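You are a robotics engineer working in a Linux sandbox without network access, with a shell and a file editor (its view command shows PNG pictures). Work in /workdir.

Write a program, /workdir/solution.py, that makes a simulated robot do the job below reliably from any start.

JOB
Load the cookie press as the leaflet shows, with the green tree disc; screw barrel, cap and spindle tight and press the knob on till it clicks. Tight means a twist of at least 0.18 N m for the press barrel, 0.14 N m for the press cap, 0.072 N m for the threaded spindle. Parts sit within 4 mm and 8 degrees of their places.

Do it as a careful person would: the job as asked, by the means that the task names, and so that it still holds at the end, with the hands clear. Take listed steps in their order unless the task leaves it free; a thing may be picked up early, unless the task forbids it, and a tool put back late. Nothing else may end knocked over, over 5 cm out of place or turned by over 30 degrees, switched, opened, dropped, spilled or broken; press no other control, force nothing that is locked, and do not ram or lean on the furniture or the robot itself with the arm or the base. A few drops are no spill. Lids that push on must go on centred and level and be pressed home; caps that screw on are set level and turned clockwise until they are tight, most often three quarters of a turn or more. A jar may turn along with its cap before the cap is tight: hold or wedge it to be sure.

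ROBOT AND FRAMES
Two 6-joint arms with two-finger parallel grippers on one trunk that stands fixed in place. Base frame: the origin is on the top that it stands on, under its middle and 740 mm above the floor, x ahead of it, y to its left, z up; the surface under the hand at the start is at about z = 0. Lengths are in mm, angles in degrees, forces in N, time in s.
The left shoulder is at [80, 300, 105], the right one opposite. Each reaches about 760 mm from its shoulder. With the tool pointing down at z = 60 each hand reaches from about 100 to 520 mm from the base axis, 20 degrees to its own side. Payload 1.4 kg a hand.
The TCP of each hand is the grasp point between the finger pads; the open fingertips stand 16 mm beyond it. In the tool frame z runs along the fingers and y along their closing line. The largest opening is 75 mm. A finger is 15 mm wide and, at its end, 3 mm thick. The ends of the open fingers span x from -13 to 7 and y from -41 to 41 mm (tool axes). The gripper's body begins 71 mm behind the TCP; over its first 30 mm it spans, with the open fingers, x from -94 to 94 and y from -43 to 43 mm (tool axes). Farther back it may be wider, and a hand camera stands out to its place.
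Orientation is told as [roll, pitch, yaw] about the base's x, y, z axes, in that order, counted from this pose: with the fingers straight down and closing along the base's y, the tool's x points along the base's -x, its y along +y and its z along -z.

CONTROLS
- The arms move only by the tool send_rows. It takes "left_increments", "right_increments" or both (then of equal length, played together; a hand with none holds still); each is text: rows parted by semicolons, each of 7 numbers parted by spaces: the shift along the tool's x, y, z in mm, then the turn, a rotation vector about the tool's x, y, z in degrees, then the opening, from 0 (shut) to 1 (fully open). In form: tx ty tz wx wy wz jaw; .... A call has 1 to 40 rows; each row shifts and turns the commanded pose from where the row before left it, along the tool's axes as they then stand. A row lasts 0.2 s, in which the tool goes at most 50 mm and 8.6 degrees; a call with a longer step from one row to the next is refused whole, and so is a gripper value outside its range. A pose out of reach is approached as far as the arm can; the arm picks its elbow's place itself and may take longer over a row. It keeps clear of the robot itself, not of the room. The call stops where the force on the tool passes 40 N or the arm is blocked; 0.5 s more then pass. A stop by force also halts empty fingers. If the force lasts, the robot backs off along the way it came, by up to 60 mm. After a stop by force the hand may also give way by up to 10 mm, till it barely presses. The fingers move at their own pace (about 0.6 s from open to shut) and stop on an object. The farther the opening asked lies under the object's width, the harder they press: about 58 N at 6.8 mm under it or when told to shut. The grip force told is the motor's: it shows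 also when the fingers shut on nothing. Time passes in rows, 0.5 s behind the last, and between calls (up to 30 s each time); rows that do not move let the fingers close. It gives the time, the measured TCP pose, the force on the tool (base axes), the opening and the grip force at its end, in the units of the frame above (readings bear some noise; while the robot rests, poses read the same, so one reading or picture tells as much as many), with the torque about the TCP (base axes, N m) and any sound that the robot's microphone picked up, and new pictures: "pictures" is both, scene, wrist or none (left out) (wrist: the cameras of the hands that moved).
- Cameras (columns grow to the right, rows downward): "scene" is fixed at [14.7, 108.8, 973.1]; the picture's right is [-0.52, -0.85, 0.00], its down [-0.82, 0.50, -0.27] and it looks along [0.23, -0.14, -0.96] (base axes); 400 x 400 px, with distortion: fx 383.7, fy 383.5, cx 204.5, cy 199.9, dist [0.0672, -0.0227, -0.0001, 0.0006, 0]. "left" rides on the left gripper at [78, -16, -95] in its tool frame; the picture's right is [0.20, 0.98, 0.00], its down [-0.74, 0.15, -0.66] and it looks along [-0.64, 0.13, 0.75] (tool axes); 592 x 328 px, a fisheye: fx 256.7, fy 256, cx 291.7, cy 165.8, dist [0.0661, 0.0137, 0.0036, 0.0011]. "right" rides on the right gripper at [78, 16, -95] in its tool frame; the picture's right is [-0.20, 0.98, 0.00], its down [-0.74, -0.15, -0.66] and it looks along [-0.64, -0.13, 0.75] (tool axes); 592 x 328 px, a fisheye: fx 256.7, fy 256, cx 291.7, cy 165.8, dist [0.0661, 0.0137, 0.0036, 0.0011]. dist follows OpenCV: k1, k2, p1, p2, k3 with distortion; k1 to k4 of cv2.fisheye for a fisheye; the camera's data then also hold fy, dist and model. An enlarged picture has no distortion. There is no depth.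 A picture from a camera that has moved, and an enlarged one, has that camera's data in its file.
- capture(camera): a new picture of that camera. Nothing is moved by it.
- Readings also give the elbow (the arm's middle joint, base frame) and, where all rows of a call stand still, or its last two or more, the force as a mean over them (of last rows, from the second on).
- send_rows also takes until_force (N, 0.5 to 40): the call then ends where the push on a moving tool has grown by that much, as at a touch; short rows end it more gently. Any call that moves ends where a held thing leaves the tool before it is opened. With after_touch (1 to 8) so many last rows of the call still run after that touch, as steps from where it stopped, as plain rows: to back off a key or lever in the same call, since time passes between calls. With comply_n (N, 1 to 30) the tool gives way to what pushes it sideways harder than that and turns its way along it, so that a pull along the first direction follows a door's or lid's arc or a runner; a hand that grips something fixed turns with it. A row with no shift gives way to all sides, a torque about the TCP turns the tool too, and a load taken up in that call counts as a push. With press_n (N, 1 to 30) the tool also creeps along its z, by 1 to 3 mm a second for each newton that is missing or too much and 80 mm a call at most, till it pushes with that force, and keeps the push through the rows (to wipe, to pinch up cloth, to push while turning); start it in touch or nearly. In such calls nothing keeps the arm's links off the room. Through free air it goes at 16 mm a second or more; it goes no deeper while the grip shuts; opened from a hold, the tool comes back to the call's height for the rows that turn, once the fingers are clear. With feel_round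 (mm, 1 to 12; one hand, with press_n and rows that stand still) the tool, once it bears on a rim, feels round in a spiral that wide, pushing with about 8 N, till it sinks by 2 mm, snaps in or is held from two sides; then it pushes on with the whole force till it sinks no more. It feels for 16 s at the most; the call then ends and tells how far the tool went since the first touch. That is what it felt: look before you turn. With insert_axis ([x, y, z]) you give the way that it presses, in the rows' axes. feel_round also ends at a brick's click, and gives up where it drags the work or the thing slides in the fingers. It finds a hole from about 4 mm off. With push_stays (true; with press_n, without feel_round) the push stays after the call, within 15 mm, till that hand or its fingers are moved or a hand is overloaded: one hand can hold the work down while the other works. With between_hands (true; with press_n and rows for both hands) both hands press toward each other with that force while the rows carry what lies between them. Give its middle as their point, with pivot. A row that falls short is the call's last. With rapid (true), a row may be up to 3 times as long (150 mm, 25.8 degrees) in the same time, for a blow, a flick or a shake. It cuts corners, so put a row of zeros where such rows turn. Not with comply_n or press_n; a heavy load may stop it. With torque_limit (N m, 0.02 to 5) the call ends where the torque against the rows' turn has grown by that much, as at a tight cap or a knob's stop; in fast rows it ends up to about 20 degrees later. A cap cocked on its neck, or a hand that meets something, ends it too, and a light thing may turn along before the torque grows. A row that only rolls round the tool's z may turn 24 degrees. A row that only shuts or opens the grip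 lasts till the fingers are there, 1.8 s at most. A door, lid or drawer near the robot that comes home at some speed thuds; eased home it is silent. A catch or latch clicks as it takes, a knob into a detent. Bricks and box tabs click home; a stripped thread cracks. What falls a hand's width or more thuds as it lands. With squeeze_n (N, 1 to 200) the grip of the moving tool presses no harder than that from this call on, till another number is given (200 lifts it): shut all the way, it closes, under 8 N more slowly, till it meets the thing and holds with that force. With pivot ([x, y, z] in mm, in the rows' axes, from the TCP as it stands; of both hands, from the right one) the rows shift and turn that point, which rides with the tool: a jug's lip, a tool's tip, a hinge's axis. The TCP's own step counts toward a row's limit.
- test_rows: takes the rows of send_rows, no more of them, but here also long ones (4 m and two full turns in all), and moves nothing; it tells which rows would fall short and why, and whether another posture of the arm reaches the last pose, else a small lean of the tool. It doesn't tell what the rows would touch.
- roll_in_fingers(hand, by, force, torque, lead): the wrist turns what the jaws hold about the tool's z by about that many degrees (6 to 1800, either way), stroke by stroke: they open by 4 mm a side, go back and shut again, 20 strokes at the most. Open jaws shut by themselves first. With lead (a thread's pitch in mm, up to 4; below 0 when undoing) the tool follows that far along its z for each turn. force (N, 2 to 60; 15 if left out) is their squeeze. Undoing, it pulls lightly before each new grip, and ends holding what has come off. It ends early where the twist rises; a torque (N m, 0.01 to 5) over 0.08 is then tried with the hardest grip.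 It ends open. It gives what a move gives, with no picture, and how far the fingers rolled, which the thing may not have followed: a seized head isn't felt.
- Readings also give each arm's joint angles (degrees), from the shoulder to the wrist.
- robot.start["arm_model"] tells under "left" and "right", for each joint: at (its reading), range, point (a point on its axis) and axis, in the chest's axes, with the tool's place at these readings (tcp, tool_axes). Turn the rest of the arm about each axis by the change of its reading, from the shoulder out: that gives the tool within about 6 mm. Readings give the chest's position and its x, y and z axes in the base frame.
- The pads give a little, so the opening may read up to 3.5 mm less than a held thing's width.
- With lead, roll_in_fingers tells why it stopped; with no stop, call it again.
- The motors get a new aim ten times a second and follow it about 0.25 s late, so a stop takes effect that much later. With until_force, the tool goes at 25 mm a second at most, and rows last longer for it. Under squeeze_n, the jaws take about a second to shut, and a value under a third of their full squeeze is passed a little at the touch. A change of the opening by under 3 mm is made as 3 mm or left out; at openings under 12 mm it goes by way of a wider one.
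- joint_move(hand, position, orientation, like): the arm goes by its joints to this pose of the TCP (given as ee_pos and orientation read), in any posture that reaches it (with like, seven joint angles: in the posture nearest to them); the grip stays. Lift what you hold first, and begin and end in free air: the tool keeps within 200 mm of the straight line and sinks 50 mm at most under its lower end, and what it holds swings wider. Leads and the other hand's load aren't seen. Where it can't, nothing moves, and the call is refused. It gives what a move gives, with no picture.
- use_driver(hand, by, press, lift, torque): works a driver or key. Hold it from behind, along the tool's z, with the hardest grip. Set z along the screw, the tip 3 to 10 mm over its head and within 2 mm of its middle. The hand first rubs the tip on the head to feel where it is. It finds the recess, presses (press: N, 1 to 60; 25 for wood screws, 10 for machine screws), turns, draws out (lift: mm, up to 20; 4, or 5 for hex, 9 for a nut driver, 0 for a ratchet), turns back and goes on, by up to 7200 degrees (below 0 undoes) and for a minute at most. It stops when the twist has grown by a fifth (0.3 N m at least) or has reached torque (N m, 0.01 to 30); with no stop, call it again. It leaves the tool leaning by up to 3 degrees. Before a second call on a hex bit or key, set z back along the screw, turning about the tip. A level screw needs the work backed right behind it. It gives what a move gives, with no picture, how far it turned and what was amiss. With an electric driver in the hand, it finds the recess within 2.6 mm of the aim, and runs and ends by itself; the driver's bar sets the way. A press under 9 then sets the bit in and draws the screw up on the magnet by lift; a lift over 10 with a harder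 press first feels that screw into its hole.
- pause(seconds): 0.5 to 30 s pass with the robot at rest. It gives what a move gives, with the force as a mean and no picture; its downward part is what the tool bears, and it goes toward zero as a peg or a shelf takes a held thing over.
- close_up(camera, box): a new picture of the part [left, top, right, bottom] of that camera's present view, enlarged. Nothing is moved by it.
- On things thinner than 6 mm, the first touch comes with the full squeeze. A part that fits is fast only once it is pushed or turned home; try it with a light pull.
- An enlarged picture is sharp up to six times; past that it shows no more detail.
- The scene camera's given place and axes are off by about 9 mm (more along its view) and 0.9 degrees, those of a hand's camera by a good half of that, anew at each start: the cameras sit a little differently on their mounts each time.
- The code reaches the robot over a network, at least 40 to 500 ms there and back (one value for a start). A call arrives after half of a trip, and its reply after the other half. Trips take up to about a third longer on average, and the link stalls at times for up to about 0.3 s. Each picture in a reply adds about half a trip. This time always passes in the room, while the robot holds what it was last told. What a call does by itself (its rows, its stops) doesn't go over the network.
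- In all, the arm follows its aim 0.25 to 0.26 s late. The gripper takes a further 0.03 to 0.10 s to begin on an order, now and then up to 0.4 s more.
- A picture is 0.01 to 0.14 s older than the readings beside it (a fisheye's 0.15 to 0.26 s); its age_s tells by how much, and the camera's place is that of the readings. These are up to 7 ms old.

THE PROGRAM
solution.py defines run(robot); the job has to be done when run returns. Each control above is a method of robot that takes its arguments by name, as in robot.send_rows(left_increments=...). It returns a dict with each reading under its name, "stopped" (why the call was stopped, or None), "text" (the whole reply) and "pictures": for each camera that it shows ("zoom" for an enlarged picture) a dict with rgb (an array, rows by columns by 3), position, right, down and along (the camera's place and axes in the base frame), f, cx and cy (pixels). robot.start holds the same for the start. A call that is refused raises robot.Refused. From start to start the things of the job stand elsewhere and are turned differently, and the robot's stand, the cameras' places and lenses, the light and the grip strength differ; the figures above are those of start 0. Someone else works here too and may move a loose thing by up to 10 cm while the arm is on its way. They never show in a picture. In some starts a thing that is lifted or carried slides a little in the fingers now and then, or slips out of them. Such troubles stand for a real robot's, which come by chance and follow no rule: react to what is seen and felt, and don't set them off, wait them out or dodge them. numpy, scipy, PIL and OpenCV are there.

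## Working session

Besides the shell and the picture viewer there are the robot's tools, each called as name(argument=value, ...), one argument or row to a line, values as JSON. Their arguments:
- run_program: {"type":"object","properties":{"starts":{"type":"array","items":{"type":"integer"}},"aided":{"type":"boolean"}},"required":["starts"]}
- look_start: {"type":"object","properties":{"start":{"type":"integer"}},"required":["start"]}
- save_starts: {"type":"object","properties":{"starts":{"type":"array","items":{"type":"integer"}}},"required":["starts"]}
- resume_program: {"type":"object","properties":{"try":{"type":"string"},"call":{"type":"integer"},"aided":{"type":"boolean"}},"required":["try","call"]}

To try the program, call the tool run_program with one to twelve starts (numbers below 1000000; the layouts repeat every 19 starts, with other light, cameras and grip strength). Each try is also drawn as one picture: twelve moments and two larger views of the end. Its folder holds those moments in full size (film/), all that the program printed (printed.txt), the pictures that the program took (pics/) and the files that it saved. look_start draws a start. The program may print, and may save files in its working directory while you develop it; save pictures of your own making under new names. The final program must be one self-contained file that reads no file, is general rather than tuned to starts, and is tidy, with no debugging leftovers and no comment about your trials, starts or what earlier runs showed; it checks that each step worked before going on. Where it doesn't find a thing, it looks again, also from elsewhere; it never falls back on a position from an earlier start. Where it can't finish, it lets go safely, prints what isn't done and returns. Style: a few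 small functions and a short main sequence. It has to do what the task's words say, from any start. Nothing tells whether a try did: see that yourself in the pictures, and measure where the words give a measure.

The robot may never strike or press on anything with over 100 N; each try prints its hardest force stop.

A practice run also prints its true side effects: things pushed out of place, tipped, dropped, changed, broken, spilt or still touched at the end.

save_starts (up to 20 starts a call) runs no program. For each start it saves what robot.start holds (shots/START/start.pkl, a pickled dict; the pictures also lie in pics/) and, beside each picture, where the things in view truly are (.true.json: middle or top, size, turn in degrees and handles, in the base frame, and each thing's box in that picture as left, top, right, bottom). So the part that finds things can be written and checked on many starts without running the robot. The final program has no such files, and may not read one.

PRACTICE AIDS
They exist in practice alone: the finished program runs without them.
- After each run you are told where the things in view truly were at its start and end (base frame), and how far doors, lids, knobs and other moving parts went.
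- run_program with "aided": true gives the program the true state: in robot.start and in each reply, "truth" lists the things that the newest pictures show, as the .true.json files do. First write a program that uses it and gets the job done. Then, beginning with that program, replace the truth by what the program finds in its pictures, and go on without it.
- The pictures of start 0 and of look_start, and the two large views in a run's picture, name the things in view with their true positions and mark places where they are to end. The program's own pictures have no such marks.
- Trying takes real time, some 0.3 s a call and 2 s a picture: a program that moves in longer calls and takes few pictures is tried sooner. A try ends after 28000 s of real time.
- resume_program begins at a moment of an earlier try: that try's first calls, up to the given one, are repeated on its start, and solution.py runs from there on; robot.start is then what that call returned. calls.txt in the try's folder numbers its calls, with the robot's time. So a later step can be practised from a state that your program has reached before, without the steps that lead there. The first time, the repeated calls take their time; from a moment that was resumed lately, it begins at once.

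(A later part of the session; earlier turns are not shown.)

```bash
cd /workdir; cat src/d_arm.py src/p_hands.py
```

```text
# ---------------------------------------------------------------- arms

STIFFNESS = np.array([350, 350, 350, 10, 10, 10])           # of the joints, N m a radian
FRICTION = np.array([0.07, 0.23, 0.19, 0.4, 0.48, 0.52])    # how far a moving joint trails its motor
WOBBLE = np.outer(np.repeat([*np.geomspace(2, 0.5, 12) * (-1) ** np.arange(12), 0], 2), FRICTION)
OPEN, LIMB = 75, 45         # the widest opening, and the radius of an arm


class Arm:
    """One arm. Its poses are true ones: the joint offsets are taken off on the way to the motors."""

    def __init__(self, robot, name, table):
        self.robot, self.name, self.table, self.side = robot, name, table, 1 if name == "left" else -1
        self.links = Linkage(robot.start["arm_model"][name], np.array(robot.start["chest position"]))
        self.offsets, self.lead = np.zeros((2, 6))
        self.opening, self.parked, self.clicked = OPEN, False, False
        self.load = self.hold = None        # the held part and its frame in the tool's
        self.grasp = self.source = None     # the grip's width on it, and its frame where it was taken
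        self.fumbles = 0                    # how often putting it in has gone wrong
        self.other = self.shun = None       # the other arm, and balls round where it is or will be
        self.read(robot.start)
        self.order, self.goal, self.lens = self.reading, self.q, robot.start["pictures"][name]
        self.mount = self.told_mount = np.linalg.inv(self.reading) @ camera_pose(self.lens)

    def read(self, reply):
        def value(key):
            return np.array(reply[f"{self.name}_{key}"])
        axes = Rotation.from_euler("xyz", value("orientation"), degrees=True).as_matrix() @ HANGING
        self.reply, self.width, self.moment = reply, float(value("grip_width")), value("moment")
        self.force = value("mean force" if f"{self.name}_mean force" in reply else "force")
        self.note(pose(value("ee_pos"), axes))

    def note(self, reading):
        self.reading, self.q = reading, self.links.inverse(reading)[0]
        self.tool = self.links.forward(self.q + self.offsets)[0]
        if self.load:
            self.load.frame = self.tool @ self.hold

    @property
    def aim(self):
        """Where the tool is meant to be."""
        return self.links.forward(self.goal + self.offsets)[0]

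    @property
    def span(self):
        """The opening that the fingers need room for."""
        return max(self.width, self.opening)

    def joints(self, goals):
        """The motor angles for true poses, and their room to the joints' ends."""
        q, room = self.links.inverse(goals)
        q = q - self.offsets
        ends = np.minimum(q - self.links.limits[:, 0], self.links.limits[:, 1] - q).min(-1)
        doubt = 4 * np.abs(np.tan(np.radians(q[..., 4] - 90)))      # a wrist turned far aside reads less truly
        return q, np.where(room > -90, ends - np.minimum(doubt, 20), room)

    def rows(self, postures):
        """The rows that lead through motor angles."""
        for order in self.links.forward(np.clip(postures, *(self.links.limits + [1, -1]).T))[0]:
            pieces = 2
            while pieces > 1:
                step = np.linalg.inv(self.order) @ order
                shift, twist = step[:3, 3], turn_of(step[:3, :3])
                pieces = int(max(norm(shift) / 45, norm(twist) / 8)) + 1
                self.order = self.order @ pose(shift / pieces, turn(twist / pieces))
                values = (*shift / pieces, *twist / pieces, self.opening / OPEN)
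                yield " ".join(f"{value:.3f}" for value in values)

    def send(self, postures, **options):
        """Sends motor angles as rows, and sees to it that the arm got there with its load."""
        rows = list(self.rows(postures))
        for first in range(0, len(rows), 40):
            self.read(self.robot.send_rows(**{f"{self.name}_increments": ";".join(rows[first:first + 40])}, **options))
            self.clicked |= "snap" in self.reply["text"] or "click" in self.reply["text"]
            self.table.berth += 10 * ("meet the other arm" in self.reply["text"])
            fault = self.reply["stopped"] or ("out of reach" if "out of reach" in self.reply["text"] else None)
            if fault:
                self.order, self.goal, self.lead = self.reading, self.q, np.zeros(6)
            if self.load and (self.width < max(self.grasp - 8, 4) or "left the tool" in str(fault)):
                self.slip(fault)
            if fault:
                raise Trouble(f"the {self.name} arm was stopped ({fault})")

    def slip(self, stopped):
        """Notes that the load has left the fingers, unless they have caught it by its thin top."""
        part = self.load
        if stopped or self.width < 4 or abs(self.width - part.girth(part.height - 4)) > 3:
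            self.load = None
            raise Missing(part.name)
        self.hold, self.grasp = self.hold @ pose(-12 * UP), self.width
        self.note(self.reading)

    def move(self, postures=(), rest=0, push=0.0, **options):
        """Follows postures, leading each joint by what friction and a downward push take from it."""
        postures = list(postures) or [self.goal]
        postures = np.array(postures + postures[-1:] * rest)
        tool, points, axes = self.links.forward(postures + self.offsets)
        torques = np.cross(axes, tool[:, None, :3, 3] - points) @ -UP * np.reshape(push, (-1, 1)) / 1000
        orders = postures + np.degrees(torques / STIFFNESS)
        for order, posture in zip(orders, postures):
            self.lead = np.where(np.abs(posture - self.goal) > 0.03, FRICTION * np.sign(posture - self.goal), self.lead)
            order += self.lead
            self.goal = posture
        self.send(orders, **options)

    def settle(self, tolerance, tries=2):
        """Closes in on the goal. A dying wobble leaves each joint in the middle of its friction's play."""
        for _ in range(tries):
            miss = self.goal - self.q
            if norm(self.aim[:3, 3] - self.tool[:3, 3]) < tolerance and np.abs(miss).max() < 0.6 * tolerance:
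                return
            sag = miss - np.clip(miss, -np.abs(self.lead), np.abs(self.lead))
            self.order = self.links.forward(self.links.inverse(self.order)[0] - 0.7 * sag)[0]
            self.lead = np.zeros(6)
            self.send(self.goal + WOBBLE)

    def paced(self, path, pace):
        """Postures along path(0..1), no farther apart than pace mm and 6 degrees."""
        tools = self.links.forward(path(np.linspace(0, 1, 13)[:, None]))[0]
        steps = np.linalg.inv(tools[:-1]) @ tools[1:]
        rows = 12 * max(norm(steps[:, :3, 3]).max() / pace, norm(turn_of(steps[:, :3, :3])).max() / 6)
        return path(np.linspace(0, 1, int(rows) + 2)[1:, None])

    def line(self, goal, pace):
        """Postures to a pose, straight in space."""
        start = self.aim
        shift, twist = goal[:3, 3] - start[:3, 3], turn_of(goal[:3, :3] @ start[:3, :3].T)
        return self.paced(
            lambda t: self.joints(pose(start[:3, 3] + t * shift, turn(t * twist) @ start[:3, :3]))[0], pace)

    def gap(self, points, but=()):
        """How far points keep from the things on the table and from the other arm."""
        gap, middles = self.table.gap(points, [self.load, *but]), self.shun[:, :3]
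        near = np.all((points > middles.min(0) - 130) & (points < middles.max(0) + 130), -1)
        gap[near] = np.minimum(gap[near], (cdist(points[near], middles) - self.shun[:, 3]).min(-1))
        return gap

    def limbs(self, q, first=2):
        """The joints from the elbow or another one on, and points between them."""
        joints = self.links.forward(q + self.offsets)[1][..., first:, :]
        inner, outer = joints[..., :-1, :], joints[..., 1:, :]
        return np.concatenate([joints, (2 * inner + outer) / 3, (inner + 2 * outer) / 3], -2)

    def outreach(self, q):
        """How far the wrist keeps ahead of the shoulder's upright axis, over which the arm would flip."""
        _, joints, axes = self.links.forward(q)
        return np.sum((joints[..., 5, :] - joints[..., 0, :]) * np.cross(axes[..., 1, :], UP), -1) - 55

    def bulk(self, q, sink=0):
        """Balls round the arm in a posture, but for its fingers' ends, with room for it to sink."""
        balls, tool = hand_balls(self.span, self.side), self.links.forward(q + self.offsets)[0]
        balls = np.r_[np.c_[carry(tool, balls[:, :3]), balls[:, 3]][balls[:, 3] > 9],
                      np.pad(self.limbs(q, 1), ((0, 0), (0, 1)), constant_values=LIMB)]
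        downs = np.linspace(0, sink, int(sink / 30 + 1.9))
        return np.concatenate([balls + [0, 0, -down, self.table.berth] for down in downs])

    def clearance(self, q, width, but=(), ground=None):
        """How far the hand, its load and the forearm keep from everything.

        With a ground under them, the fingers' ends and the load count as needing less room.
        """
        balls = hand_balls(width, self.side)
        if self.load:
            along = np.linspace(0, self.load.height, 6)[:, None, None] * UP
            rim = turn(np.arange(0, 360, 45)[:, None] * UP) @ X * self.load.radius
            balls = np.r_[balls, np.pad(carry(self.hold, (along + rim).reshape(-1, 3)), ((0, 0), (0, 1)))]
        middles = carry(self.links.forward(q + self.offsets)[0], balls[:, :3])
        ends = (balls[:, 2] > -30) & (ground is not None)
        floor = np.where(ends, (ground or 0) - 4, self.table.floor)
        gaps = np.minimum(self.gap(middles, but), middles[..., 2] - floor) - balls[:, 3]
        return np.min([np.where(ends, 2 * gaps + 3, gaps).min(-1), self.gap(self.limbs(q)).min(-1) - LIMB,
                       self.outreach(q)], 0)

    def ease(self, tools, width, but=(), ground=None):
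        """How well the arm can stand at each pose: the least of its room in the joints and to things."""
        q, room = self.joints(tools)
        return np.minimum(room, self.clearance(q, width, but, ground)) + 0.03 * np.minimum(room, 60)

    def route(self, goal):
        """Postures that lead to a pose round everything on the table."""
        end, room = self.joints(goal)
        if room < -2:
            raise Trouble(f"the {self.name} arm can't reach there")
        ends = np.array([self.goal, end])
        share = np.linspace(0, 1, 14)[:, None]
        at_ends = self.clearance(ends, self.span)[:, None] - 2
        spread = np.linspace(0, 1, 1500)[:, None] * [25, 25, 25, 30, 25, 25]
        vias = ends.mean(0) + spread * np.random.default_rng(0).normal(size=spread.shape)
        vias = vias[np.all((vias > self.links.limits[:, 0] + 3) & (vias < self.links.limits[:, 1] - 3), -1)]
        for margin, batch in itertools.product((18, 8), np.array_split(vias, [1, *range(10, len(vias), 40)])):
            legs = ends[:, None] + share * (batch[:, None, None] - ends[:, None])
            need = np.minimum(margin, at_ends + (2 * margin - 6) * share.T)
            free = np.all(self.clearance(legs, self.span) > need, axis=(1, 2))
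            if free.any():
                stops = [ends[0], batch[free.argmax()], ends[1]]
                return np.concatenate([self.paced(lambda t: a + t * (b - a), 30) for a, b in zip(stops, stops[1:])])
        raise Trouble(f"the {self.name} arm finds no free way")

    def travel(self, goal):
        self.parked = False
        self.move(self.route(goal), rest=2)
        self.settle(3)

    def glide(self, goal, pace=8):
        self.move(self.line(goal, pace), rest=2)

    def retreat(self):
        """Backs out along the fingers till they have room to open."""
        ways = np.arange(30, 90, 10)
        tools = pose(-np.outer(ways, self.aim[:3, 2])) @ self.aim
        self.glide(tools[np.argmax(np.minimum(self.ease(tools, OPEN), 16) - ways / 20)])
        self.opening = OPEN

    def jaws(self, opening, rest=2, **options):
        self.opening = min(opening, OPEN)
        self.move(rest=rest, **options)

    def view(self, picture):
        self.note(camera_pose(picture) @ np.linalg.inv(self.told_mount))
        return View(self, picture)

    def zoom(self, points, margin=12):
        """An enlarged picture of the part of the view that holds these points."""
        pixels = View(self, self.lens).project(points)
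        middle, half = (pixels.max(0) + pixels.min(0)) / 2, np.ptp(pixels, axis=0).max() / 2 + margin
        size = np.array(self.lens["rgb"].shape[1::-1])
        half = min(max(half, 45), size.min() / 2)
        middle = np.clip(middle, half, size - half)
        box = [int(v) for v in (*(middle - half), *(middle + half))]
        return self.view(self.robot.close_up(camera=self.name, box=box)["pictures"]["zoom"])


# ---------------------------------------------------------------- taking

# The height on the part that meets this spot of the tool, the tool's pitches against the part's
# axis (the best first), and the squeeze in N.
Grip = namedtuple("Grip", "height spot pitches squeeze", defaults=[200])
GRIPS = {
    "disc": Grip(1.2, (2, 0, 12), (12, 20, 4, 28, -8), 25),
    "barrel": Grip(72, (-2, 0, 2), (55, 63, 45, -55, -65, -45, 70)),
    "dough": Grip(70, (0, 0, 8), (20, 28, 12, 36, 45, 55, 65, -55, 75, -65), 2),
    "piston": Grip(19.5, (2, 0, 12.5), (12, 20, 28, 4, -8, -20)),
    "cap": Grip(8, (1, 0, 10), (12, 20, 28, 4, -8, -20)),
    "spindle": Grip(89, (-1, 0, 4), (30, 25, 36, 45, 55, 65, -55, -65)),
    "knob": Grip(9, (1, 0, 10), (28, 22, 35, -28, -36, -45)),
}
CROSSWISE = (80, -80, 65, -65, 95, -95, 55, -55, 110, -110)       # pitches for a part that is only laid aside
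LONG, EITHER_WAY_UP = ("barrel", "dough", "spindle"), ("disc", "dough")
SWINGS = (0, 20, -20, 40, -40, 60, -60)     # how far a load may have swung between the fingers
STANDOFF = 48       # how far behind a grip the hand stops to look

Stance = namedtuple("Stance", "score arm tool")     # the tool's pose in the part's frame


def holding(grip, pitch):
    """The frame of a part in that of the tool which grips it."""
    return pose(grip.spot) @ np.linalg.inv(pose(grip.height * UP, facing(0, pitch)))


def ground(part):
    return min(outline([part])[:, 2].min(), BOARD + 5)


def lowest(part):
    """How low in the press the hand takes a part's foot, roughly."""
    return max(PLACES[part.name].rest, PLACES[part.name].rim + 12 - GRIPS[part.name].height)


def room_at_press(arm, part, hold, width):
    """For each yaw, how well the arm can stand over the press and put a part in."""
    table = arm.table
    low, high = (arm.ease(spun(table.seat(level), YAWS) @ np.linalg.inv(hold), width, [part, *table.press], 0)
                 for level in (lowest(part), PLACES[part.name].rim + 20))
    return np.minimum(low, high + 2)


def stance(arms, part, aside):
    """The best arm and grip to take a part with and, unless it is only laid aside, to put it in."""
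    grip, turns = GRIPS[part.name], spun(np.eye(4), YAWS)
    best = Stance(-min(arms[0].table.failures, 6), None, None)
    width = part.girth(grip.height) + 9
    if part.name in EITHER_WAY_UP or (aside and part.name == "barrel"):
        turns = np.r_[turns, turns @ part.end_for_end]
    near_first = sorted(arms, key=lambda arm: -arm.side * part.middle[1])
    for (rank, pitch), arm in itertools.product(enumerate(CROSSWISE if aside else grip.pitches), near_first):
        hold = holding(grip, pitch)
        tools = part.frame @ turns @ np.linalg.inv(hold)
        tools = tools[tools[:, 2, 2] < -0.3]
        if len(tools) and best.score < 15 - 0.5 * rank:
            score = np.minimum(arm.ease(tools, width, [part], ground(part)),
                               arm.ease(backed(tools, STANDOFF), OPEN, [], ground(part)) + 3)
            worth = min(score.max(), 16) - 0.5 * rank
            if worth > best.score and not aside:
                worth = min(worth, room_at_press(arm, part, hold, width).max() - 0.5 * rank)
            if worth > best.score:
                tool = tools[np.argmax(score - effort(arm, tools))]
                best = Stance(worth, arm, np.linalg.inv(part.frame) @ tool)
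    return best


def approach(arms, part, aside):
    """Brings a hand right behind its grip on a part, and finds the part exactly from there."""
    for _ in range(3):
        _, arm, tool = stance(arms, part, aside)
        if arm is None:
            raise Missing(part.name, "leaves no room to grip it as it lies")
        foot, axis = part.at(0), part.axis
        go(arm, backed(part.frame @ tool, STANDOFF))
        find_exactly(arm, part)
        if norm(part.at(0) - foot) < 9 and angle(part.axis, axis) < 6:
            break
    return arm, part.frame @ tool


def measure_load(arm, views, swings=SWINGS):
    """Finds how the load sits in the fingers, between which it may have slid or swung."""
    part, start, pivot = arm.load, arm.load.frame, arm.tool @ pose(GRIPS[arm.load.name].spot)
    for swung in swings:
        part.frame = swing(pivot[:3, 3], swung * pivot[:3, 1]) @ start
        if sight([part], views, (2, 0.5, 2), (0.7, 3, 0.7), pivot, arm.table.around(part)):
            arm.hold = np.linalg.inv(arm.tool) @ part.frame
            return True
    part.frame = start
    return False


def take(arms, part, aside=False):
    """Grips a part and lifts it. Tells which arm has it."""
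    grip = GRIPS[part.name]
    width = part.girth(grip.height)
    arm, tool = approach(arms, part, aside)
    rooms = [arm.ease(tool, width + spare, [part], ground(part)) for spare in (9, 16)]
    arm.opening = width + (16 if rooms[1] > min(rooms[0], 10) - 1 else 9)
    tips = carry(tool, finger_corners(arm.opening)[:, 0].reshape(-1, 3))[:, 2].min()
    tool = lifted(tool, max(ground(part) + min(grip.height - 2.7, 2) - tips, 0))
    arm.glide(backed(tool, 28), 10)
    arm.settle(1.2)
    arm.glide(tool, 7)
    if tips > ground(part):
        arm.settle(1.2)
    arm.jaws(0, 6, squeeze_n=grip.squeeze)
    if not 0.7 * width < arm.width < width + 4:
        raise Missing(part.name)
    if part.name in EITHER_WAY_UP and part.axis @ tool[:3, 2] > 0:
        part.reverse()
    part.dent = max(1 - arm.width / width, 0) * arm.tool[:3, 1] @ part.frame[:3, :3] * (part.name == "dough")
    arm.load, arm.hold = part, np.linalg.inv(arm.tool) @ part.frame
    arm.grasp, arm.source, arm.fumbles = arm.width, part.frame, 0
    arm.glide(lifted(arm.aim, 80 if part.name == "dough" else 50))      # held so lightly, it may swing down
    measure_load(arm, [arm.zoom(outline([part]), 20)])
    return arm


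def let_go(arm, opening):
    if arm.load:
        arm.load.dent, arm.load = np.zeros(3), None
    arm.jaws(opening, 3)
    if arm.width < arm.opening - 5:     # the fingers have met something, and would drag it along
        arm.jaws(arm.width - 3, 3)
        arm.glide(lifted(arm.aim, 25), 5)
        arm.jaws(opening, 3)
    arm.retreat()


def set_down(arm, tool):
    """Lowers the load at a pose of the tool till it bears on the table, and lets go."""
    arm.travel(lifted(tool, 45))
    arm.glide(lifted(tool, 12))
    arm.settle(1.5)
    for height in range(9, -13, -3):
        arm.glide(lifted(tool, height))
        if arm.tool[2, 3] > arm.aim[2, 3] + 2.5:
            break
    let_go(arm, arm.width + 12)


def lay_aside(arms, arm):
    """Lays a long part on the bare table, turned such that it can be gripped well."""
    part, table, pitches = arm.load, arm.table, np.arange(-70, 71)
    pitch = pitches[np.abs((facing(0, pitches) @ arm.hold[:3, 2])[:, 2]).argmin()]
    bearing, reach, side = grid(np.arange(-70, 71, 5), (260, 300, 340, 380), np.arange(-90, 91, 30))
    spots = arm.links.points[0] * [1, 1, 0] + reach[:, None] * (turn(bearing[:, None] * UP) @ X)
    tools = pose(spots + part.radius * UP, facing(bearing + side, pitch)) @ pose(-carry(arm.hold, part.height / 2 * UP))
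    off_boards = norm(spots[:, None] - [stand.at(0) for stand in table.stands]).min(-1) - BOARD_SPAN
    score = np.minimum(arm.ease(tools, OPEN, [], 0), 13) + np.minimum(table.gap(spots, [part]), 70) / 5
    score += np.minimum(off_boards, 0) / 5 - norm(spots - table.press[0].middle) / 100

    def worth(k):
        part.frame = tools[k] @ arm.hold
        return score[k] + min(stance(arms, part, False).score, 12)
    arm.load = None
    best = max((np.argmax(score - 99 * (side != way)) for way in np.unique(side)), key=worth)
    arm.load = part
    set_down(arm, tools[best])


def fetch(arms, table, part):
    """Takes a part such that it can go in foot first. One that lies badly for that is first laid aside."""
    if part.name == "barrel" and not at_press(table, part):
        tell_ends(arms, part)
    if part.name in LONG and part.axis[2] < 0.7 and stance(arms, part, False).score < 6:
        lay_aside(arms, take(arms, part, aside=True))
    return take(arms, part)


# ---------------------------------------------------------------- putting in

def longest_run(free):
    """The highest yaw and the span of the longest run of free yaws."""
    labels = ndimage.label(np.tile(free, 2))[0]
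    run = np.flatnonzero(labels == np.bincount(labels, labels > 0).argmax()) if free.any() else np.zeros(1)
    span = min(6 * np.ptp(run), 150)
    return YAWS[0] + 6 * run.mean() + span / 2, span


def over(arm, height, yaw):
    """The tool's pose that holds its load on the press's axis."""
    return spun(arm.table.seat(height), yaw) @ np.linalg.inv(arm.hold)


class Watcher:
    """The free hand, while its camera looks at the press from the side of the hand that loads it."""

    def __init__(self, holder):
        self.holder, self.arm, self.table, self.part = holder, holder.other, holder.table, holder.load
        self.rim = PLACES[self.part.name].rim
        self.drift = np.eye(4)      # how the two arms disagree
        self.steady = False         # whether the last look showed the press

    def __enter__(self):
        self.arm.shun = self.holder.bulk(self.holder.q, astray(self.table, self.part, lowest(self.part))[1])
        options = vantages([self.arm], [self.part, *self.table.press], self.scene(), UP, 60)
        best = max(options[:150], key=self.worth)
        if self.worth(best) > -15:
            self.arm.travel(best.tool)
        return self

    def __exit__(self, *_):
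        park([self.arm])

    def worth(self, vantage):
        """A vantage should be free to get to, and look past the holder, best along its fingers' closing line."""
        arm, holder, share = self.arm, self.holder, np.linspace(0.1, 1, 10)[:, None]
        way = arm.clearance(arm.goal + share * (arm.joints(vantage.tool)[0] - arm.goal), arm.span).min()
        spot = self.table.press[0].at(self.rim)
        line = (vantage.tool @ arm.mount)[:3, 3] - spot
        balls = np.array([ball for ball in hand_balls(holder.width, holder.side) if ball[3] > 13])
        free = (cdist(spot + share * line, carry(holder.tool, balls[:, :3])) - balls[:, 3]).min()
        sideways = abs(unit(line[:2]) @ unit(holder.tool[:2, 1]))
        return vantage.score + 3 * min(way - 10, 0) + min(free - 30, 0) / 2 + 12 * (sideways - 1)

    def scene(self):
        points = outline([self.part, *self.table.press])
        return points[(np.abs(points[:, 2] - self.rim + 30) < 100) | (self.part.name == "barrel")]

    def align(self, parts, views, anchors, shift, tilt):
        """Moves the watcher's picture, and parts of the press with it, till it shows anchors as the holder has them."""
        table, side = self.table, views[-1]
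        start, spot = side.frame, table.press[0].at(self.rim)
        seen = sight(parts, views, shift, tilt, pose(spot), [self.part, *table.press], anchors=anchors)
        self.drift = side.frame @ np.linalg.inv(start) @ self.drift
        side.place(self.drift)
        table.stack(table.press[0].at(self.rim), self.rim)
        return seen

    def look(self):
        """Finds the load in the fingers and the press as it stands to the load. Tells whether each shows."""
        table, part, ring, shell = self.table, self.part, self.table.press[0], self.table.shell(None)
        views = [self.holder.zoom(np.r_[outline([part]), ring.circle(32, self.rim)])]
        if not self.arm.parked:
            if not self.steady:
                find_press(table, views, self.rim, part)
                measure_load(self.holder, views, SWINGS[:1])
            self.drift = pose(ring.at(self.rim) - carry(np.linalg.inv(self.drift), ring.at(self.rim)))
            side = self.arm.zoom(carry(np.linalg.inv(self.drift), self.scene()), 20)
            side.other = self.holder
            side.place(self.drift)
            if self.align([], [side], shell, 3, self.rim / 300):
                views.append(side)
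                self.align(shell, views, [part], 1.2 if self.steady else 2.5, 0)
        held = measure_load(self.holder, views)
        both = held and len(views) > 1
        self.steady = (both and self.align(shell, views, [part], 0.8, 0)) or find_press(table, views, self.rim, part)
        return held, self.steady


def deepest(arm, yaw, opening):
    """How low the load can be held before it rests or the fingers near the press."""
    place = PLACES[arm.load.name]
    levels = np.arange(place.rim + 12, place.rest - 2.5, -0.5)
    balls = np.concatenate([hand_balls(width, arm.side) for width in np.linspace(arm.width, opening, 5)])
    gaps = arm.table.gap(carry(over(arm, levels, yaw), balls[:, :3]), [arm.load]) - balls[:, 3]
    return levels[max(np.cumprod(gaps.min(-1) > 2.8).sum() - 1, 0)]


def line_up(arm, watcher, yaw, level):
    """Brings the load's foot to a level on the press's axis. It comes from above, so that it goes on straight."""
    bias = np.zeros(3)
    for tolerance in (-1, 0.7, 0.7, 0.9, 1.1, 1.3, np.inf):
        held, steady = watcher.look()
        if not (held and steady):
            held, steady = watcher.look()
        if not steady:
            raise Missing("press")
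        if not held:
            raise Trouble(f"the {arm.load.name} doesn't show in the fingers")
        aside, above, lean = astray(arm.table, arm.load, level)
        if lean > 10:
            raise Trouble(f"the {arm.load.name} has swung in the fingers")
        if max(aside, abs(above) / 3, lean / 2.5) < tolerance:
            return
        arm.glide(pose(bias) @ over(arm, level + 4, yaw), 5)
        arm.settle(0)
        arm.glide(lifted(arm.aim, -4), 2)
        bias += 0.6 * np.clip(arm.table.seat(level)[:3, 3] - arm.load.at(0), -3, 3)


def insert(arm, watcher, yaw, opening):
    """Lowers the load into the press as far as the fingers can go with it."""
    part, place = arm.load, PLACES[arm.load.name]
    for _ in range(4):
        line_up(arm, watcher, yaw, max(place.rim + place.hover, deepest(arm, yaw, opening)))
        depth, above_rim, start = deepest(arm, yaw, opening), arm.aim, astray(arm.table, part, 0)[1]
        if depth > place.rim:
            return
        for level in sorted({max(depth, place.rim - 12), depth}, reverse=True):
            arm.glide(lifted(above_rim, level - start), 2 if level > place.rim - 20 else 8)
            watcher.look()
            aside, above, lean = astray(arm.table, part, max(level, place.rest))
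            if aside > place.aside or above > place.above or lean > 10:
                break
        else:
            return
        arm.glide(above_rim, 4)
        if all(watcher.look()) and astray(arm.table, part, place.rim)[1] < -1:      # a thread has caught after all
            arm.glide(lifted(above_rim, depth - start), 2)
            return
    raise Trouble(f"the {part.name} doesn't go in")


def press_home(arm):
    """Pushes the load down ever harder till it has clicked."""
    for push in range(8, 34, 4):
        arm.move(rest=2, push=push)
        if arm.clicked:
            break
    arm.move(rest=3, push=np.linspace(push, 0, 5)[1:])
    if not arm.clicked:
        raise Trouble(f"the {arm.load.name} doesn't click")


def put_in(arm):
    part, place = arm.load, PLACES[arm.load.name]
    opening = part.girth(GRIPS[part.name].height) + (4 if part.name == "piston" else 12)
    room = room_at_press(arm, part, arm.hold, opening)
    yaw, span = YAWS[np.argmax(room - chance(arm.table, len(room)))], 0
    if part.name == "spindle":
        yaw, span = longest_run(room > min(8, room.max() - 3))
    go(arm, over(arm, place.rim + 22, yaw))
    arm.clicked = False
    with Watcher(arm) as watcher:
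        insert(arm, watcher, yaw, opening)
    if part.name == "knob":
        press_home(arm)
    arm.load, part.dent, part.turned = None, np.zeros(3), 0.0
    arm.table.add(part, place.rest)
    if part.name == "spindle":      # it stands by itself only once its thread has caught
        stroke(arm, part, arm.hold, yaw, span, 6)
    let_go(arm, opening)
```

```bash
cd /workdir; ls runs/045_start75 | grep -v "^f[0-9]"; cat lg.sh; sed -n '/PISTON/,$p' runs/045_start75/log.txt | cut -c1-400 | head -30; tail -14 runs/045_start75/calls.txt | cut -c1-300
```

```text
at_barrel.pkl
at_disc.pkl
at_dough.pkl
at_piston.pkl
calls.txt
film
film.png
log.txt
pics
printed.txt
solution.py
survey36.pkl
# lg.sh RUN : compact log
sed "s/TRUTH ring/T/; s/  */ /g; s/\['stops so far[^]]*\]//" runs/$1/log.txt | cut -c1-${2:-200}
>> assemble 261 PISTON cpu 195
<< stance right score 4.3 pitch -20 aside False
 #262 870.8 l n27  [216.0, 451.0, 287.6] [-2.9, -39.0, 49.4] F [-0.67, 0.05, -4.18] [0.01, -0.09, 0.01] w 74.8 0.0  
 #263 874.4 r n15  [160.6, -287.3, 79.7] [24.6, 29.4, -42.9] F [0.2, -0.9, 1.4] [-0.01, 0.09, 0.04] w 75.1 0.1  ["right hand out of reach, approached as far as the arm can: row 13 (row 13: the arm would meet the robot's body; short by 5.0 mm and 1.0 degrees)"]
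!! piston: the right arm was stopped (out of reach)
>> withdraw 263 left
>> withdraw 263 right
 #264 876.5 r n6  [161.2, -286.3, 79.1] [25.1, 29.6, -43.0] F [-0.28, -0.25, 2.31] [-0.05, 0.11, 0.07] w 75.1 0.0  
 #265 878.2 r n4  [161.1, -286.2, 79.1] [25.1, 29.7, -43.0] F [-0.61, -0.15, 2.09] [0.0, 0.12, 0.02] w 75.1 0.1  
 #266 880.3 r n6  [164.4, -304.7, 103.7] [26.0, 29.1, -42.6] F [-1.11, 3.72, -1.22] [-0.04, -0.04, -0.06] w 75.1 0.0  
<< stance right score 4.3 pitch -20 aside False
 #267 883.8 r n6  [165.5, -282.4, 78.9] [26.7, 30.1, -43.0] F [-0.8, -1.2, 1.4] [-0.06, 0.05, 0.12] w 75.1 0.0  ["right hand out of reach, approached as far as the arm can: row 4 (row 4: the arm would meet the robot's body; short by 4.0 mm and 0.0 degrees)"]
!! piston: the right arm was stopped (out of reach)
>> withdraw 267 left
>> withdraw 267 right
 #268 885.9 r n6  [165.6, -282.3, 78.9] [26.8, 30.4, -43.0] F [-0.8, 0.14, 1.28] [-0.06, 0.01, 0.12] w 75.1 0.0  
<< stance right score 4.3 pitch -20 aside False
 #269 888.8 r n4  [170.2, -284.4, 82.2] [27.8, 29.6, -43.5] F [3.3, -2.5, -0.8] [0.0, -0.1, -0.09] w 75.1 0.1  ["right hand out of reach, approached as far as the arm can: row 2 (row 2: the arm would meet the robot's body; short by 10.0 mm and 2.0 degrees)"]
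!! piston: the right arm was stopped (out of reach)
>> withdraw 269 left
>> withdraw 269 right
 #270 890.9 r n6  [169.8, -284.3, 82.1] [27.8, 29.7, -43.4] F [3.65, -1.43, -0.44] [-0.01, -0.06, -0.07] w 75.1 0.2  
<< stance right score 4.3 pitch -20 aside False
 #271 893.9 r n5  [168.3, -283.6, 78.2] [27.0, 28.5, -42.4] F [2.4, -2.7, 0.3] [-0.01, -0.15, -0.01] w 75.1 0.1  ["right hand out of reach, approached as far as the arm can: row 3 (row 3: the arm would meet the robot's body; short by 11.0 mm and 3.0 degrees)"]
!! piston: the right arm was stopped (out of reach)
>> withdraw 271 left
>> withdraw 271 right
 #272 896.0 r n6  [167.9, -284.0, 78.0] [26.9, 28.5, -42.5] F [0.75, -0.53, 1.0] [0.04, -0.11, -0.01] w 75.1 0.0  
<< stance right score 4.3 pitch -20 aside False
 #273 899.0 r n5  [171.2, -288.8, 80.6] [26.1, 29.7, -47.5] F [3.6, -2.8, 0.2] [-0.03, -0.13, 0.0] w 75.1 0.1  ["right hand out of reach, approached as far as the arm can: row 2 (row 2: the arm would meet the robot's body; short by 4.0 mm and 1.0 degrees)"]
260 861.5 s send_rows
261 861.9 s close_up
262 870.8 s send_rows
263 874.4 s send_rows
264 876.5 s send_rows
265 878.2 s send_rows
266 880.3 s send_rows
267 883.8 s send_rows
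268 885.9 s send_rows
269 888.8 s send_rows
270 890.9 s send_rows
271 893.9 s send_rows
272 896.0 s send_rows
273 899.0 s send_rows
```

```bash
cd /workdir; cat src/a_geom.py src/q_screw.py src/z_main.py; cat off.py
```

```text
"""Loads a cookie press with two arms, as its leaflet shows.

The hand cameras first calibrate the arms and survey the table. Every part is round, so its
place is found by fitting its turned outline to the edges in a picture. Lengths are in mm,
angles in degrees, poses are 4 x 4 matrices in the base frame.
"""
import itertools
from collections import namedtuple
from contextlib import suppress
from functools import cached_property

import cv2
import numpy as np
from scipy import ndimage
from scipy.spatial.distance import cdist
from scipy.spatial.transform import Rotation

X, Y, UP = np.eye(3)
HANGING = np.diag([-1.0, 1.0, -1.0])    # the tool's axes with the fingers straight down
YAWS = np.arange(-180, 180, 6.0)


class Trouble(Exception):
    """A step did not work."""


class Missing(Trouble):
    """A thing has to be looked for anew."""

    def __init__(self, name, reason="is not where it should be"):
        super().__init__(f"the {name} {reason}")
        self.name = name


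# ---------------------------------------------------------------- geometry

def norm(v):
    return np.linalg.norm(v, axis=-1)


def unit(v):
    return v / (norm(v)[..., None] + 1e-12)


def turn(vector):
    matrix = Rotation.from_rotvec(np.reshape(vector, (-1, 3)), degrees=True).as_matrix()
    return matrix.reshape(np.shape(vector) + (3,))


def turn_of(matrix):
    return Rotation.from_matrix(matrix.reshape(-1, 3, 3)).as_rotvec(degrees=True).reshape(matrix.shape[:-1])


def angle(a, b):
    return np.degrees(np.arctan2(norm(np.cross(a, b)), np.sum(a * b, -1)))


def pose(point=(0, 0, 0), axes=np.eye(3)):
    point = np.asarray(point, float)
    out = np.zeros(np.broadcast_shapes(point.shape[:-1], axes.shape[:-2]) + (4, 4))
    out[..., :3, :3], out[..., :3, 3], out[..., 3, 3] = axes, point, 1
    return out


def carry(frame, points):
    """Points given in a frame, told in the frame that it stands in."""
    return points @ np.swapaxes(frame[..., :3, :3], -1, -2) + (
        frame[:3, 3] if frame.ndim == 2 else frame[..., None, :3, 3])


def swing(point, vector):
    """The motion that turns by a rotation vector about a point."""
    axes = turn(vector)
    return pose(point - axes @ point, axes)


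def lifted(frame, by):
    return pose(np.multiply.outer(by, UP)) @ frame


def backed(tool, by):
    return tool @ pose(-by * UP)


def spun(frame, yaws):
    return frame @ pose(axes=turn(np.multiply.outer(yaws, UP)))


def across(axis):
    """Two directions square to an axis and to each other."""
    u = unit(np.cross(Y if abs(axis[1]) < 0.9 else UP, axis))
    return u, np.cross(axis, u)


def grid(*ranges):
    """All combinations of values, as one array for each range."""
    return np.reshape(np.meshgrid(*ranges), (len(ranges), -1))


def facing(yaw, pitch=0.0, lean=0.0):
    """Tool axes: the fingers point down, then out by pitch and aside by lean, toward yaw."""
    outer = np.multiply.outer
    return turn(outer(yaw, UP)) @ turn(outer(lean, X)) @ turn(outer(pitch, -Y)) @ HANGING


class Linkage:
    """An arm's kinematics, for many postures at once."""
    JOINTS = [0, 1, 3, 4, 5, 6]

    def __init__(self, model, chest):
        self.home, self.limits, points, axes = (
            np.array(model[key])[self.JOINTS] for key in ("at", "range", "point", "axis"))
        self.points, self.axes = points + chest, unit(axes)
        self.tool = pose(np.add(model["tcp"], chest), turn(turn_of(np.array(model["tool_axes"]).T)))

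    def forward(self, q):
        """The tool's pose, and a point on each joint's axis with its direction."""
        frame, points, axes = np.eye(4), [], []
        for j in range(6):
            frame = frame @ swing(self.points[j], (q[..., j, None] - self.home[j]) * self.axes[j])
            axes.append(frame[..., :3, :3] @ self.axes[j])
            points.append(frame[..., :3, :3] @ self.points[j] + frame[..., :3, 3])
        return frame @ self.tool, np.stack(points, -2), np.stack(axes, -2)

    def inverse(self, goal):
        """Joint angles for tool poses, and how many degrees they keep from the joints' ends."""
        q = np.zeros(goal.shape[:-2] + (6,)) + self.home
        wrist = goal[..., :3, :] @ np.linalg.solve(self.tool, np.append(self.points[5], 1))
        out = wrist - self.points[0]
        heading = np.degrees(np.arctan2(out[..., 1], out[..., 0]))
        q[..., 0] = heading * self.axes[0, 2]
        side = turn(heading[..., None] * UP) @ Y
        roll = np.arctan2(np.sum(goal[..., :3, 0] * side, -1), np.sum(goal[..., :3, 1] * side, -1))
        q[..., 5] = -np.degrees(roll) * self.axes[5, 2]
        for _ in range(25):
            tool, points, axes = self.forward(q)
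            twist = turn_of(goal[..., :3, :3] @ np.swapaxes(tool[..., :3, :3], -1, -2))
            miss = np.concatenate([goal[..., :3, 3] - tool[..., :3, 3], 3 * twist], -1)
            if norm(miss).max() < 0.01:
                break
            lever = np.radians(np.cross(axes, tool[..., None, :3, 3] - points))
            slope = np.concatenate([lever, 3 * axes], -1)
            step = np.linalg.solve(slope @ np.swapaxes(slope, -1, -2) + 0.02 * np.eye(6),
                                   slope @ miss[..., None])[..., 0]
            q = q + step * 20 / np.maximum(20, norm(step))[..., None]
        room = np.minimum(q - self.limits[:, 0], self.limits[:, 1] - q).min(-1)
        return q, np.where(norm(miss) < 0.5, room, -90.0)


# ---------------------------------------------------------------- screwing

# How a threaded part is gripped, its thread's lead, the twist that is tight in N m, and the push in N
# by which the table's friction holds the press against that twist.
Thread = namedtuple("Thread", "grip lead tight push")
THREADS = {
    "barrel": Thread(Grip(95, (0, 0, 4), (12, 20, 4, 28)), 3, 0.18, 28),
    "cap": Thread(GRIPS["cap"]._replace(pitches=(12, 20, 28, 4)), 3, 0.14, 23),
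    "spindle": Thread(GRIPS["spindle"]._replace(pitches=(25, 30, 20, 36, 45)), 4, 0.072, 19),
}


def free_turn(arm, part, hold):
    """The first yaw and the span of the longest free stroke round a part's axis."""
    tools = spun(part.frame, YAWS) @ np.linalg.inv(hold)
    rooms = [arm.ease(backed(tools, by), OPEN, arm.table.press, 0) for by in (0, 35)]
    return longest_run((rooms[0] > 9) & (rooms[1] > 3))


def best_turner(arms, part, grip):
    """The arm and the hold that give the longest strokes."""
    def worth(option):
        arm, pitch = option
        return free_turn(arm, part, holding(grip, pitch))[1] * (1 - abs(pitch - 12) / 60) * (1 - 0.15 * arm.parked)
    arm, pitch = max(itertools.product(arms, grip.pitches), key=worth)
    return arm, holding(grip, pitch)


def last_twists(part):
    """The last two twists read, less the wrist's own friction, which the first ones show."""
    return np.array(part.twists[-2:]) - min(np.median(part.twists[:15]), 0.13)


def is_tight(part):
    spare = last_twists(part) - THREADS[part.name].tight
    return spare.min() > 0 and spare.mean() > 0.035


def stroke(arm, part, hold, start, span, force):
    """Turns the gripped part clockwise under a downward force, noting the twists. Tells the yaw that it got to."""
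    pieces, lead, sink = int(span / 26 + 1), THREADS[part.name].lead, 0

    def postures(angles, sink):
        frames = spun(lifted(part.frame, -lead * angles / 360 - sink), start - angles)
        return arm.joints(frames @ np.linalg.inv(hold))[0]
    arm.move(rest=3, push=np.linspace(0, force, 4))
    height = arm.tool[2, 3]
    for piece, angles in enumerate(np.split(np.linspace(0, span, 4 * pieces + 1)[1:], pieces)):
        sink = np.clip(sink + 0.3 * (force - arm.force[2]) + force / 40, -3, 10)       # the fingers creep down
        arm.move(postures(angles, sink), push=force)
        part.twists.append(arm.moment[2])
        if piece and (is_tight(part) or norm((arm.tool - arm.aim)[:2, 3]) > 14):
            break
    crept = np.clip(height - arm.tool[2, 3] - lead * angles[-1] / 360 - 3, 0, 8)
    arm.move(postures(angles[-1:], crept), rest=3, push=np.linspace(force, 0, 5)[1:])
    part.turned += angles[-1]
    return start - angles[-1]


def follow(arm, part):
    """Finds the press, and how high the part that is being screwed in stands in it."""
    table, rim = arm.table, PLACES[part.name].rim
    view = arm.zoom(np.r_[outline([part]), table.press[0].circle(32, rim)])
    if not sight([part], [view], (2, 2, 1.2), (0.3, 0.3, 0), part.centre, table.press):
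        raise Trouble(f"the {part.name} doesn't show on the press")
    foot = part.middle - part.height / 2 * UP
    table.stack(np.append(foot[:2], table.press[0].at(0)[2]), 0)
    find_press(table, [view], rim, part)
    part.level = foot[2] - table.press[0].at(0)[2]
    table.stack(foot, part.level)


def screw(arms, table, part):
    thread, place = THREADS[part.name], PLACES[part.name]
    arm, hold = best_turner(arms, part, thread.grip)
    opening = part.girth(thread.grip.height) + 16

    def gripping(yaw):
        return spun(part.frame, yaw) @ np.linalg.inv(hold)
    start, span = free_turn(arm, part, hold)
    go(arm, backed(gripping(start), 35))
    arm.opening = opening
    follow(arm, part)
    full = (place.rest - place.seat) / thread.lead * 360
    limit = max(full, part.turned) + 360
    while part.turned < limit and span > 20:
        arm.glide(gripping(start), 7)
        arm.settle(1.5)
        arm.jaws(0, squeeze_n=200)
        yaw = stroke(arm, part, hold, start, span, thread.push)
        part.level = max(part.level - thread.lead * (start - yaw) / 360, place.seat)
        table.stack(np.append(carry(arm.tool @ hold, thread.grip.height * UP)[:2], table.press[0].at(0)[2]), 0)
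        arm.jaws(opening)
        if not is_tight(part):
            start, span = free_turn(arm, part, hold)
            start = yaw + (start - yaw + 90) % 360 - 90
        arm.move(arm.joints(gripping(np.linspace(yaw, start, int(abs(start - yaw) / 6) + 2)))[0], rest=2)
        follow(arm, part)
        if is_tight(part) and (part.level < place.seat + 1.5 or part.turned > 0.8 * full):
            arm.retreat()
            part.level = place.seat
            print(f"The {part.name} is tight: it took {last_twists(part).mean():.2f} N m.")
            return
    raise Trouble(f"the {part.name} doesn't get tight")


# ---------------------------------------------------------------- the job

def withdraw(arm):
    """Gets a hand clear after a step went wrong. It keeps what it holds."""
    if arm.parked:
        return
    try:
        arm.move(rest=5)
        if arm.load:
            arm.glide(lifted(arm.aim, np.clip(PLACES[arm.load.name].rim + 20 - arm.load.at(0)[2], 0, 70)))
        elif arm.opening < OPEN or arm.clearance(arm.q, OPEN) < 10:
            let_go(arm, arm.width + 12)
    except Trouble as trouble:
        print(f"while withdrawing: {trouble}")


def give_up(arm):
    """Puts back what the hand holds, and gets it clear."""
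    try:
        if arm.load:
            set_down(arm, arm.source @ np.linalg.inv(arm.hold))
        park([arm])
    except Trouble as trouble:
        print(f"while clearing the {arm.name} hand: {trouble}")


def assemble(arms, table, part):
    """Puts a part in its place in the press, and tries again where that goes wrong."""
    missing, doubts = None, 0
    for table.failures in range(12):
        try:
            if missing:
                search(arms, table, missing)
            if part not in table.press:
                put_in(next((arm for arm in arms if arm.load), None) or fetch(arms, table, part))
            inspect(arms, table, part)
            if part.name in THREADS:
                screw(arms, table, part)
            return
        except Trouble as trouble:
            print(f"{part.name}: {trouble}")
            missing = getattr(trouble, "name", None)
            if missing == part.name and at_press(table, part) and doubts < 2:       # it may be in all the same
                missing, doubts = None, doubts + 1
                table.add(part, PLACES[part.name].rest)
            for arm in arms:
                withdraw(arm)
                arm.fumbles += missing is None
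                if arm.load and arm.fumbles > 2:        # a fresh grip may do better
                    give_up(arm)
                    missing = part.name
    raise Trouble(f"gave up on the {part.name}")


def run(robot):
    table, steps = Table(), list(PLACES)
    arms = [Arm(robot, name, table) for name in ("left", "right")]
    try:
        first_survey(arms, table)
        while steps:
            assemble(arms, table, table.parts[steps[0]])
            steps.pop(0)
        print("The press is loaded, tight and has its knob on.")
    except Exception as trouble:        # whatever it was, the hands have to get clear
        print(f"Stopped: {trouble}. Not done: {', '.join(steps)}.")
    for arm in arms:
        give_up(arm)
"""offline helpers"""
from dev import *
import glob, json, types
from mont import mont, scatter
def tru(s): return truth({'truth':json.load(open(f'/workdir/shots/{s%19}/pics/000_scene.true.json'))['things']})
def survey(s):
    f=glob.glob(f'/workdir/runs/00[678]_start{s}/survey.pkl')[0]
    vs,st=pickle.load(open(f,'rb')); rb=types.SimpleNamespace(start=st)
    tb=Table(); arms=[Arm(rb,'left',tb),Arm(rb,'right',tb)]
    return arms,[thaw(d,arms[d['name']=='right']) for d in vs]
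def calibrated(s):
    vs,st=pickle.load(open(f'/workdir/cal/{s}.pkl','rb')); rb=types.SimpleNamespace(start=st)
    tb=Table(); arms=[Arm(rb,'left',tb),Arm(rb,'right',tb)]; views=[thaw(d,arms[d['name']=='right']) for d in vs]
    for v in views: v.arm.offsets=v.offsets; v.arm.mount=v.mount
    return arms,views
import os
def ref_table(s,tb):
    P,G=pickle.load(open(f'/workdir/ref/{s}.pkl','rb')); T=tru(s)
    for n in P: tb.parts[n]=Part(n,frame=P[n])
    t=T['leaflet']; R=turn((t['yaw']+90)*UP); foot=np.array(t['centre'])*[1,1,0]-96*R[:,0]
    Rl=R@turn(25*Y); tb.leaflet=(G@pose(foot+Rl@[40,0,146],Rl),np.array([40,210,150]))
    for k in (-62,62): tb.fixtures.append(pillar('disc2',carry(G,(T['disc']['centre']+k*turn(T['disc']['yaw']*UP)@X)*[1,1,0]),24,24))
    return G
def setup(robot):
    s=int(os.getcwd().split('start')[-1]); robot=Spy(robot)
    vs,st=pickle.load(open(f'/workdir/cal/{s}.pkl','rb')); tb=Table(); now=robot.start; robot.start=st
    arms=[Arm(robot,'left',tb),Arm(robot,'right',tb)]; robot.start=now
    for d in vs: a=arms[d['name']=='right']; a.offsets=d['offsets']; a.mount=d['mount']
    for a in arms: a.read(now); a.order=a.reading; a.goal=a.q
    ref_table(s,tb); watch(robot); return robot,arms,tb

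def watch(robot):
    """log every single-view fit with an overlay"""
    plain=core.fit; count=[0]
    def fit(parts,views,*a,**k):
        f0=parts[0].frame.copy(); c0=parts[0].middle; m=plain(parts,views,*a,**k); p=parts[0]
        if len(views)<=2:
            count[0]+=1; name=f'f{robot.n:03d}_{count[0]:02d}_{p.name}'
            cv2.imwrite(name+'.jpg',draw(views[-1],parts,others=k.get('others',a[3] if len(a)>3 else ())),[1,90])
            log('  fit',name,round(m,2),'at',np.round(p.at(0),1),'moved',np.round(p.middle-c0,1),'tilt',round(angle(p.axis,UP),1),'by',round(angle(p.axis,f0[:3,2]),1))
        return m
    core.fit=fit
def rel(robot,*names):
    T=robot.truth; r=np.array(T['ring']['centre'])
    log('  TRUTH ring',r,T['ring']['yaw'],T['ring']['tilt'],*[f"{n} {np.array(T[n]['centre'])-r*[1,1,0]} yaw {T[n]['yaw']} tilt {T[n]['tilt']}" for n in names])

def mark(robot,arms,tb,name,**extra):
    """checkpoint for resume_program"""
    keep=[(a.robot,a.reply,a.lens) for a in arms]
    for a in arms: a.robot=None; a.reply=None
    pickle.dump((arms,tb,robot.n,robot.truth,extra),open(f'{name}.pkl','wb'))
    for a,k in zip(arms,keep): a.robot,a.reply,a.lens=k
    log('MARK',name,robot.n); print('MARK',name,robot.n)
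def resume(robot,path):
    robot=Spy(robot); arms,tb,robot.n,robot.truth,extra=pickle.load(open(f'/workdir/runs/{path}.pkl','rb'))
    for a in arms: a.robot=robot
    watch(robot); return robot,arms,tb
def trace():
    plain=Arm.send
    def send(a,postures,**k):
        r=plain(a,postures,**k); log('      order-q',postures[-1]-a.q,'goal-q',a.goal-a.q,'tcp miss',a.aim[:3,3]-a.tool[:3,3]); return r
    Arm.send=send

def torques():
    plain=Arm.send; f=open('tau.txt','w')
    def send(a,postures,**k):
        r=plain(a,postures,**k); T,P,A=a.links.forward(a.q)
        tau=np.cross(A,T[:3,3]-P)@a.force/1000+A@a.moment
        print(a.robot.n,*np.round(postures[-1]-a.q,3),*np.round(tau,3),file=f,flush=True); return r
    Arm.send=send

def picture(path):
    p=json.load(open(path+'.json')); p['rgb']=cv2.imread(path+'.png')[...,::-1].copy(); return p
def state(run,step):
    arms,tb,n,tr=pickle.load(open(f'/workdir/runs/{run}/at_{step}.pkl','rb')); return arms,tb
def zooms(run):
    """call number -> picture path"""
    calls=[int(l.split()[0]) for l in open(f'/workdir/runs/{run}/calls.txt') if 'close_up' in l]
    return dict(zip(calls,sorted((f[:-4] for f in glob.glob(f'/workdir/runs/{run}/pics/*_zoom.png')),key=lambda f:int(os.path.basename(f).split('_')[0]))))
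```

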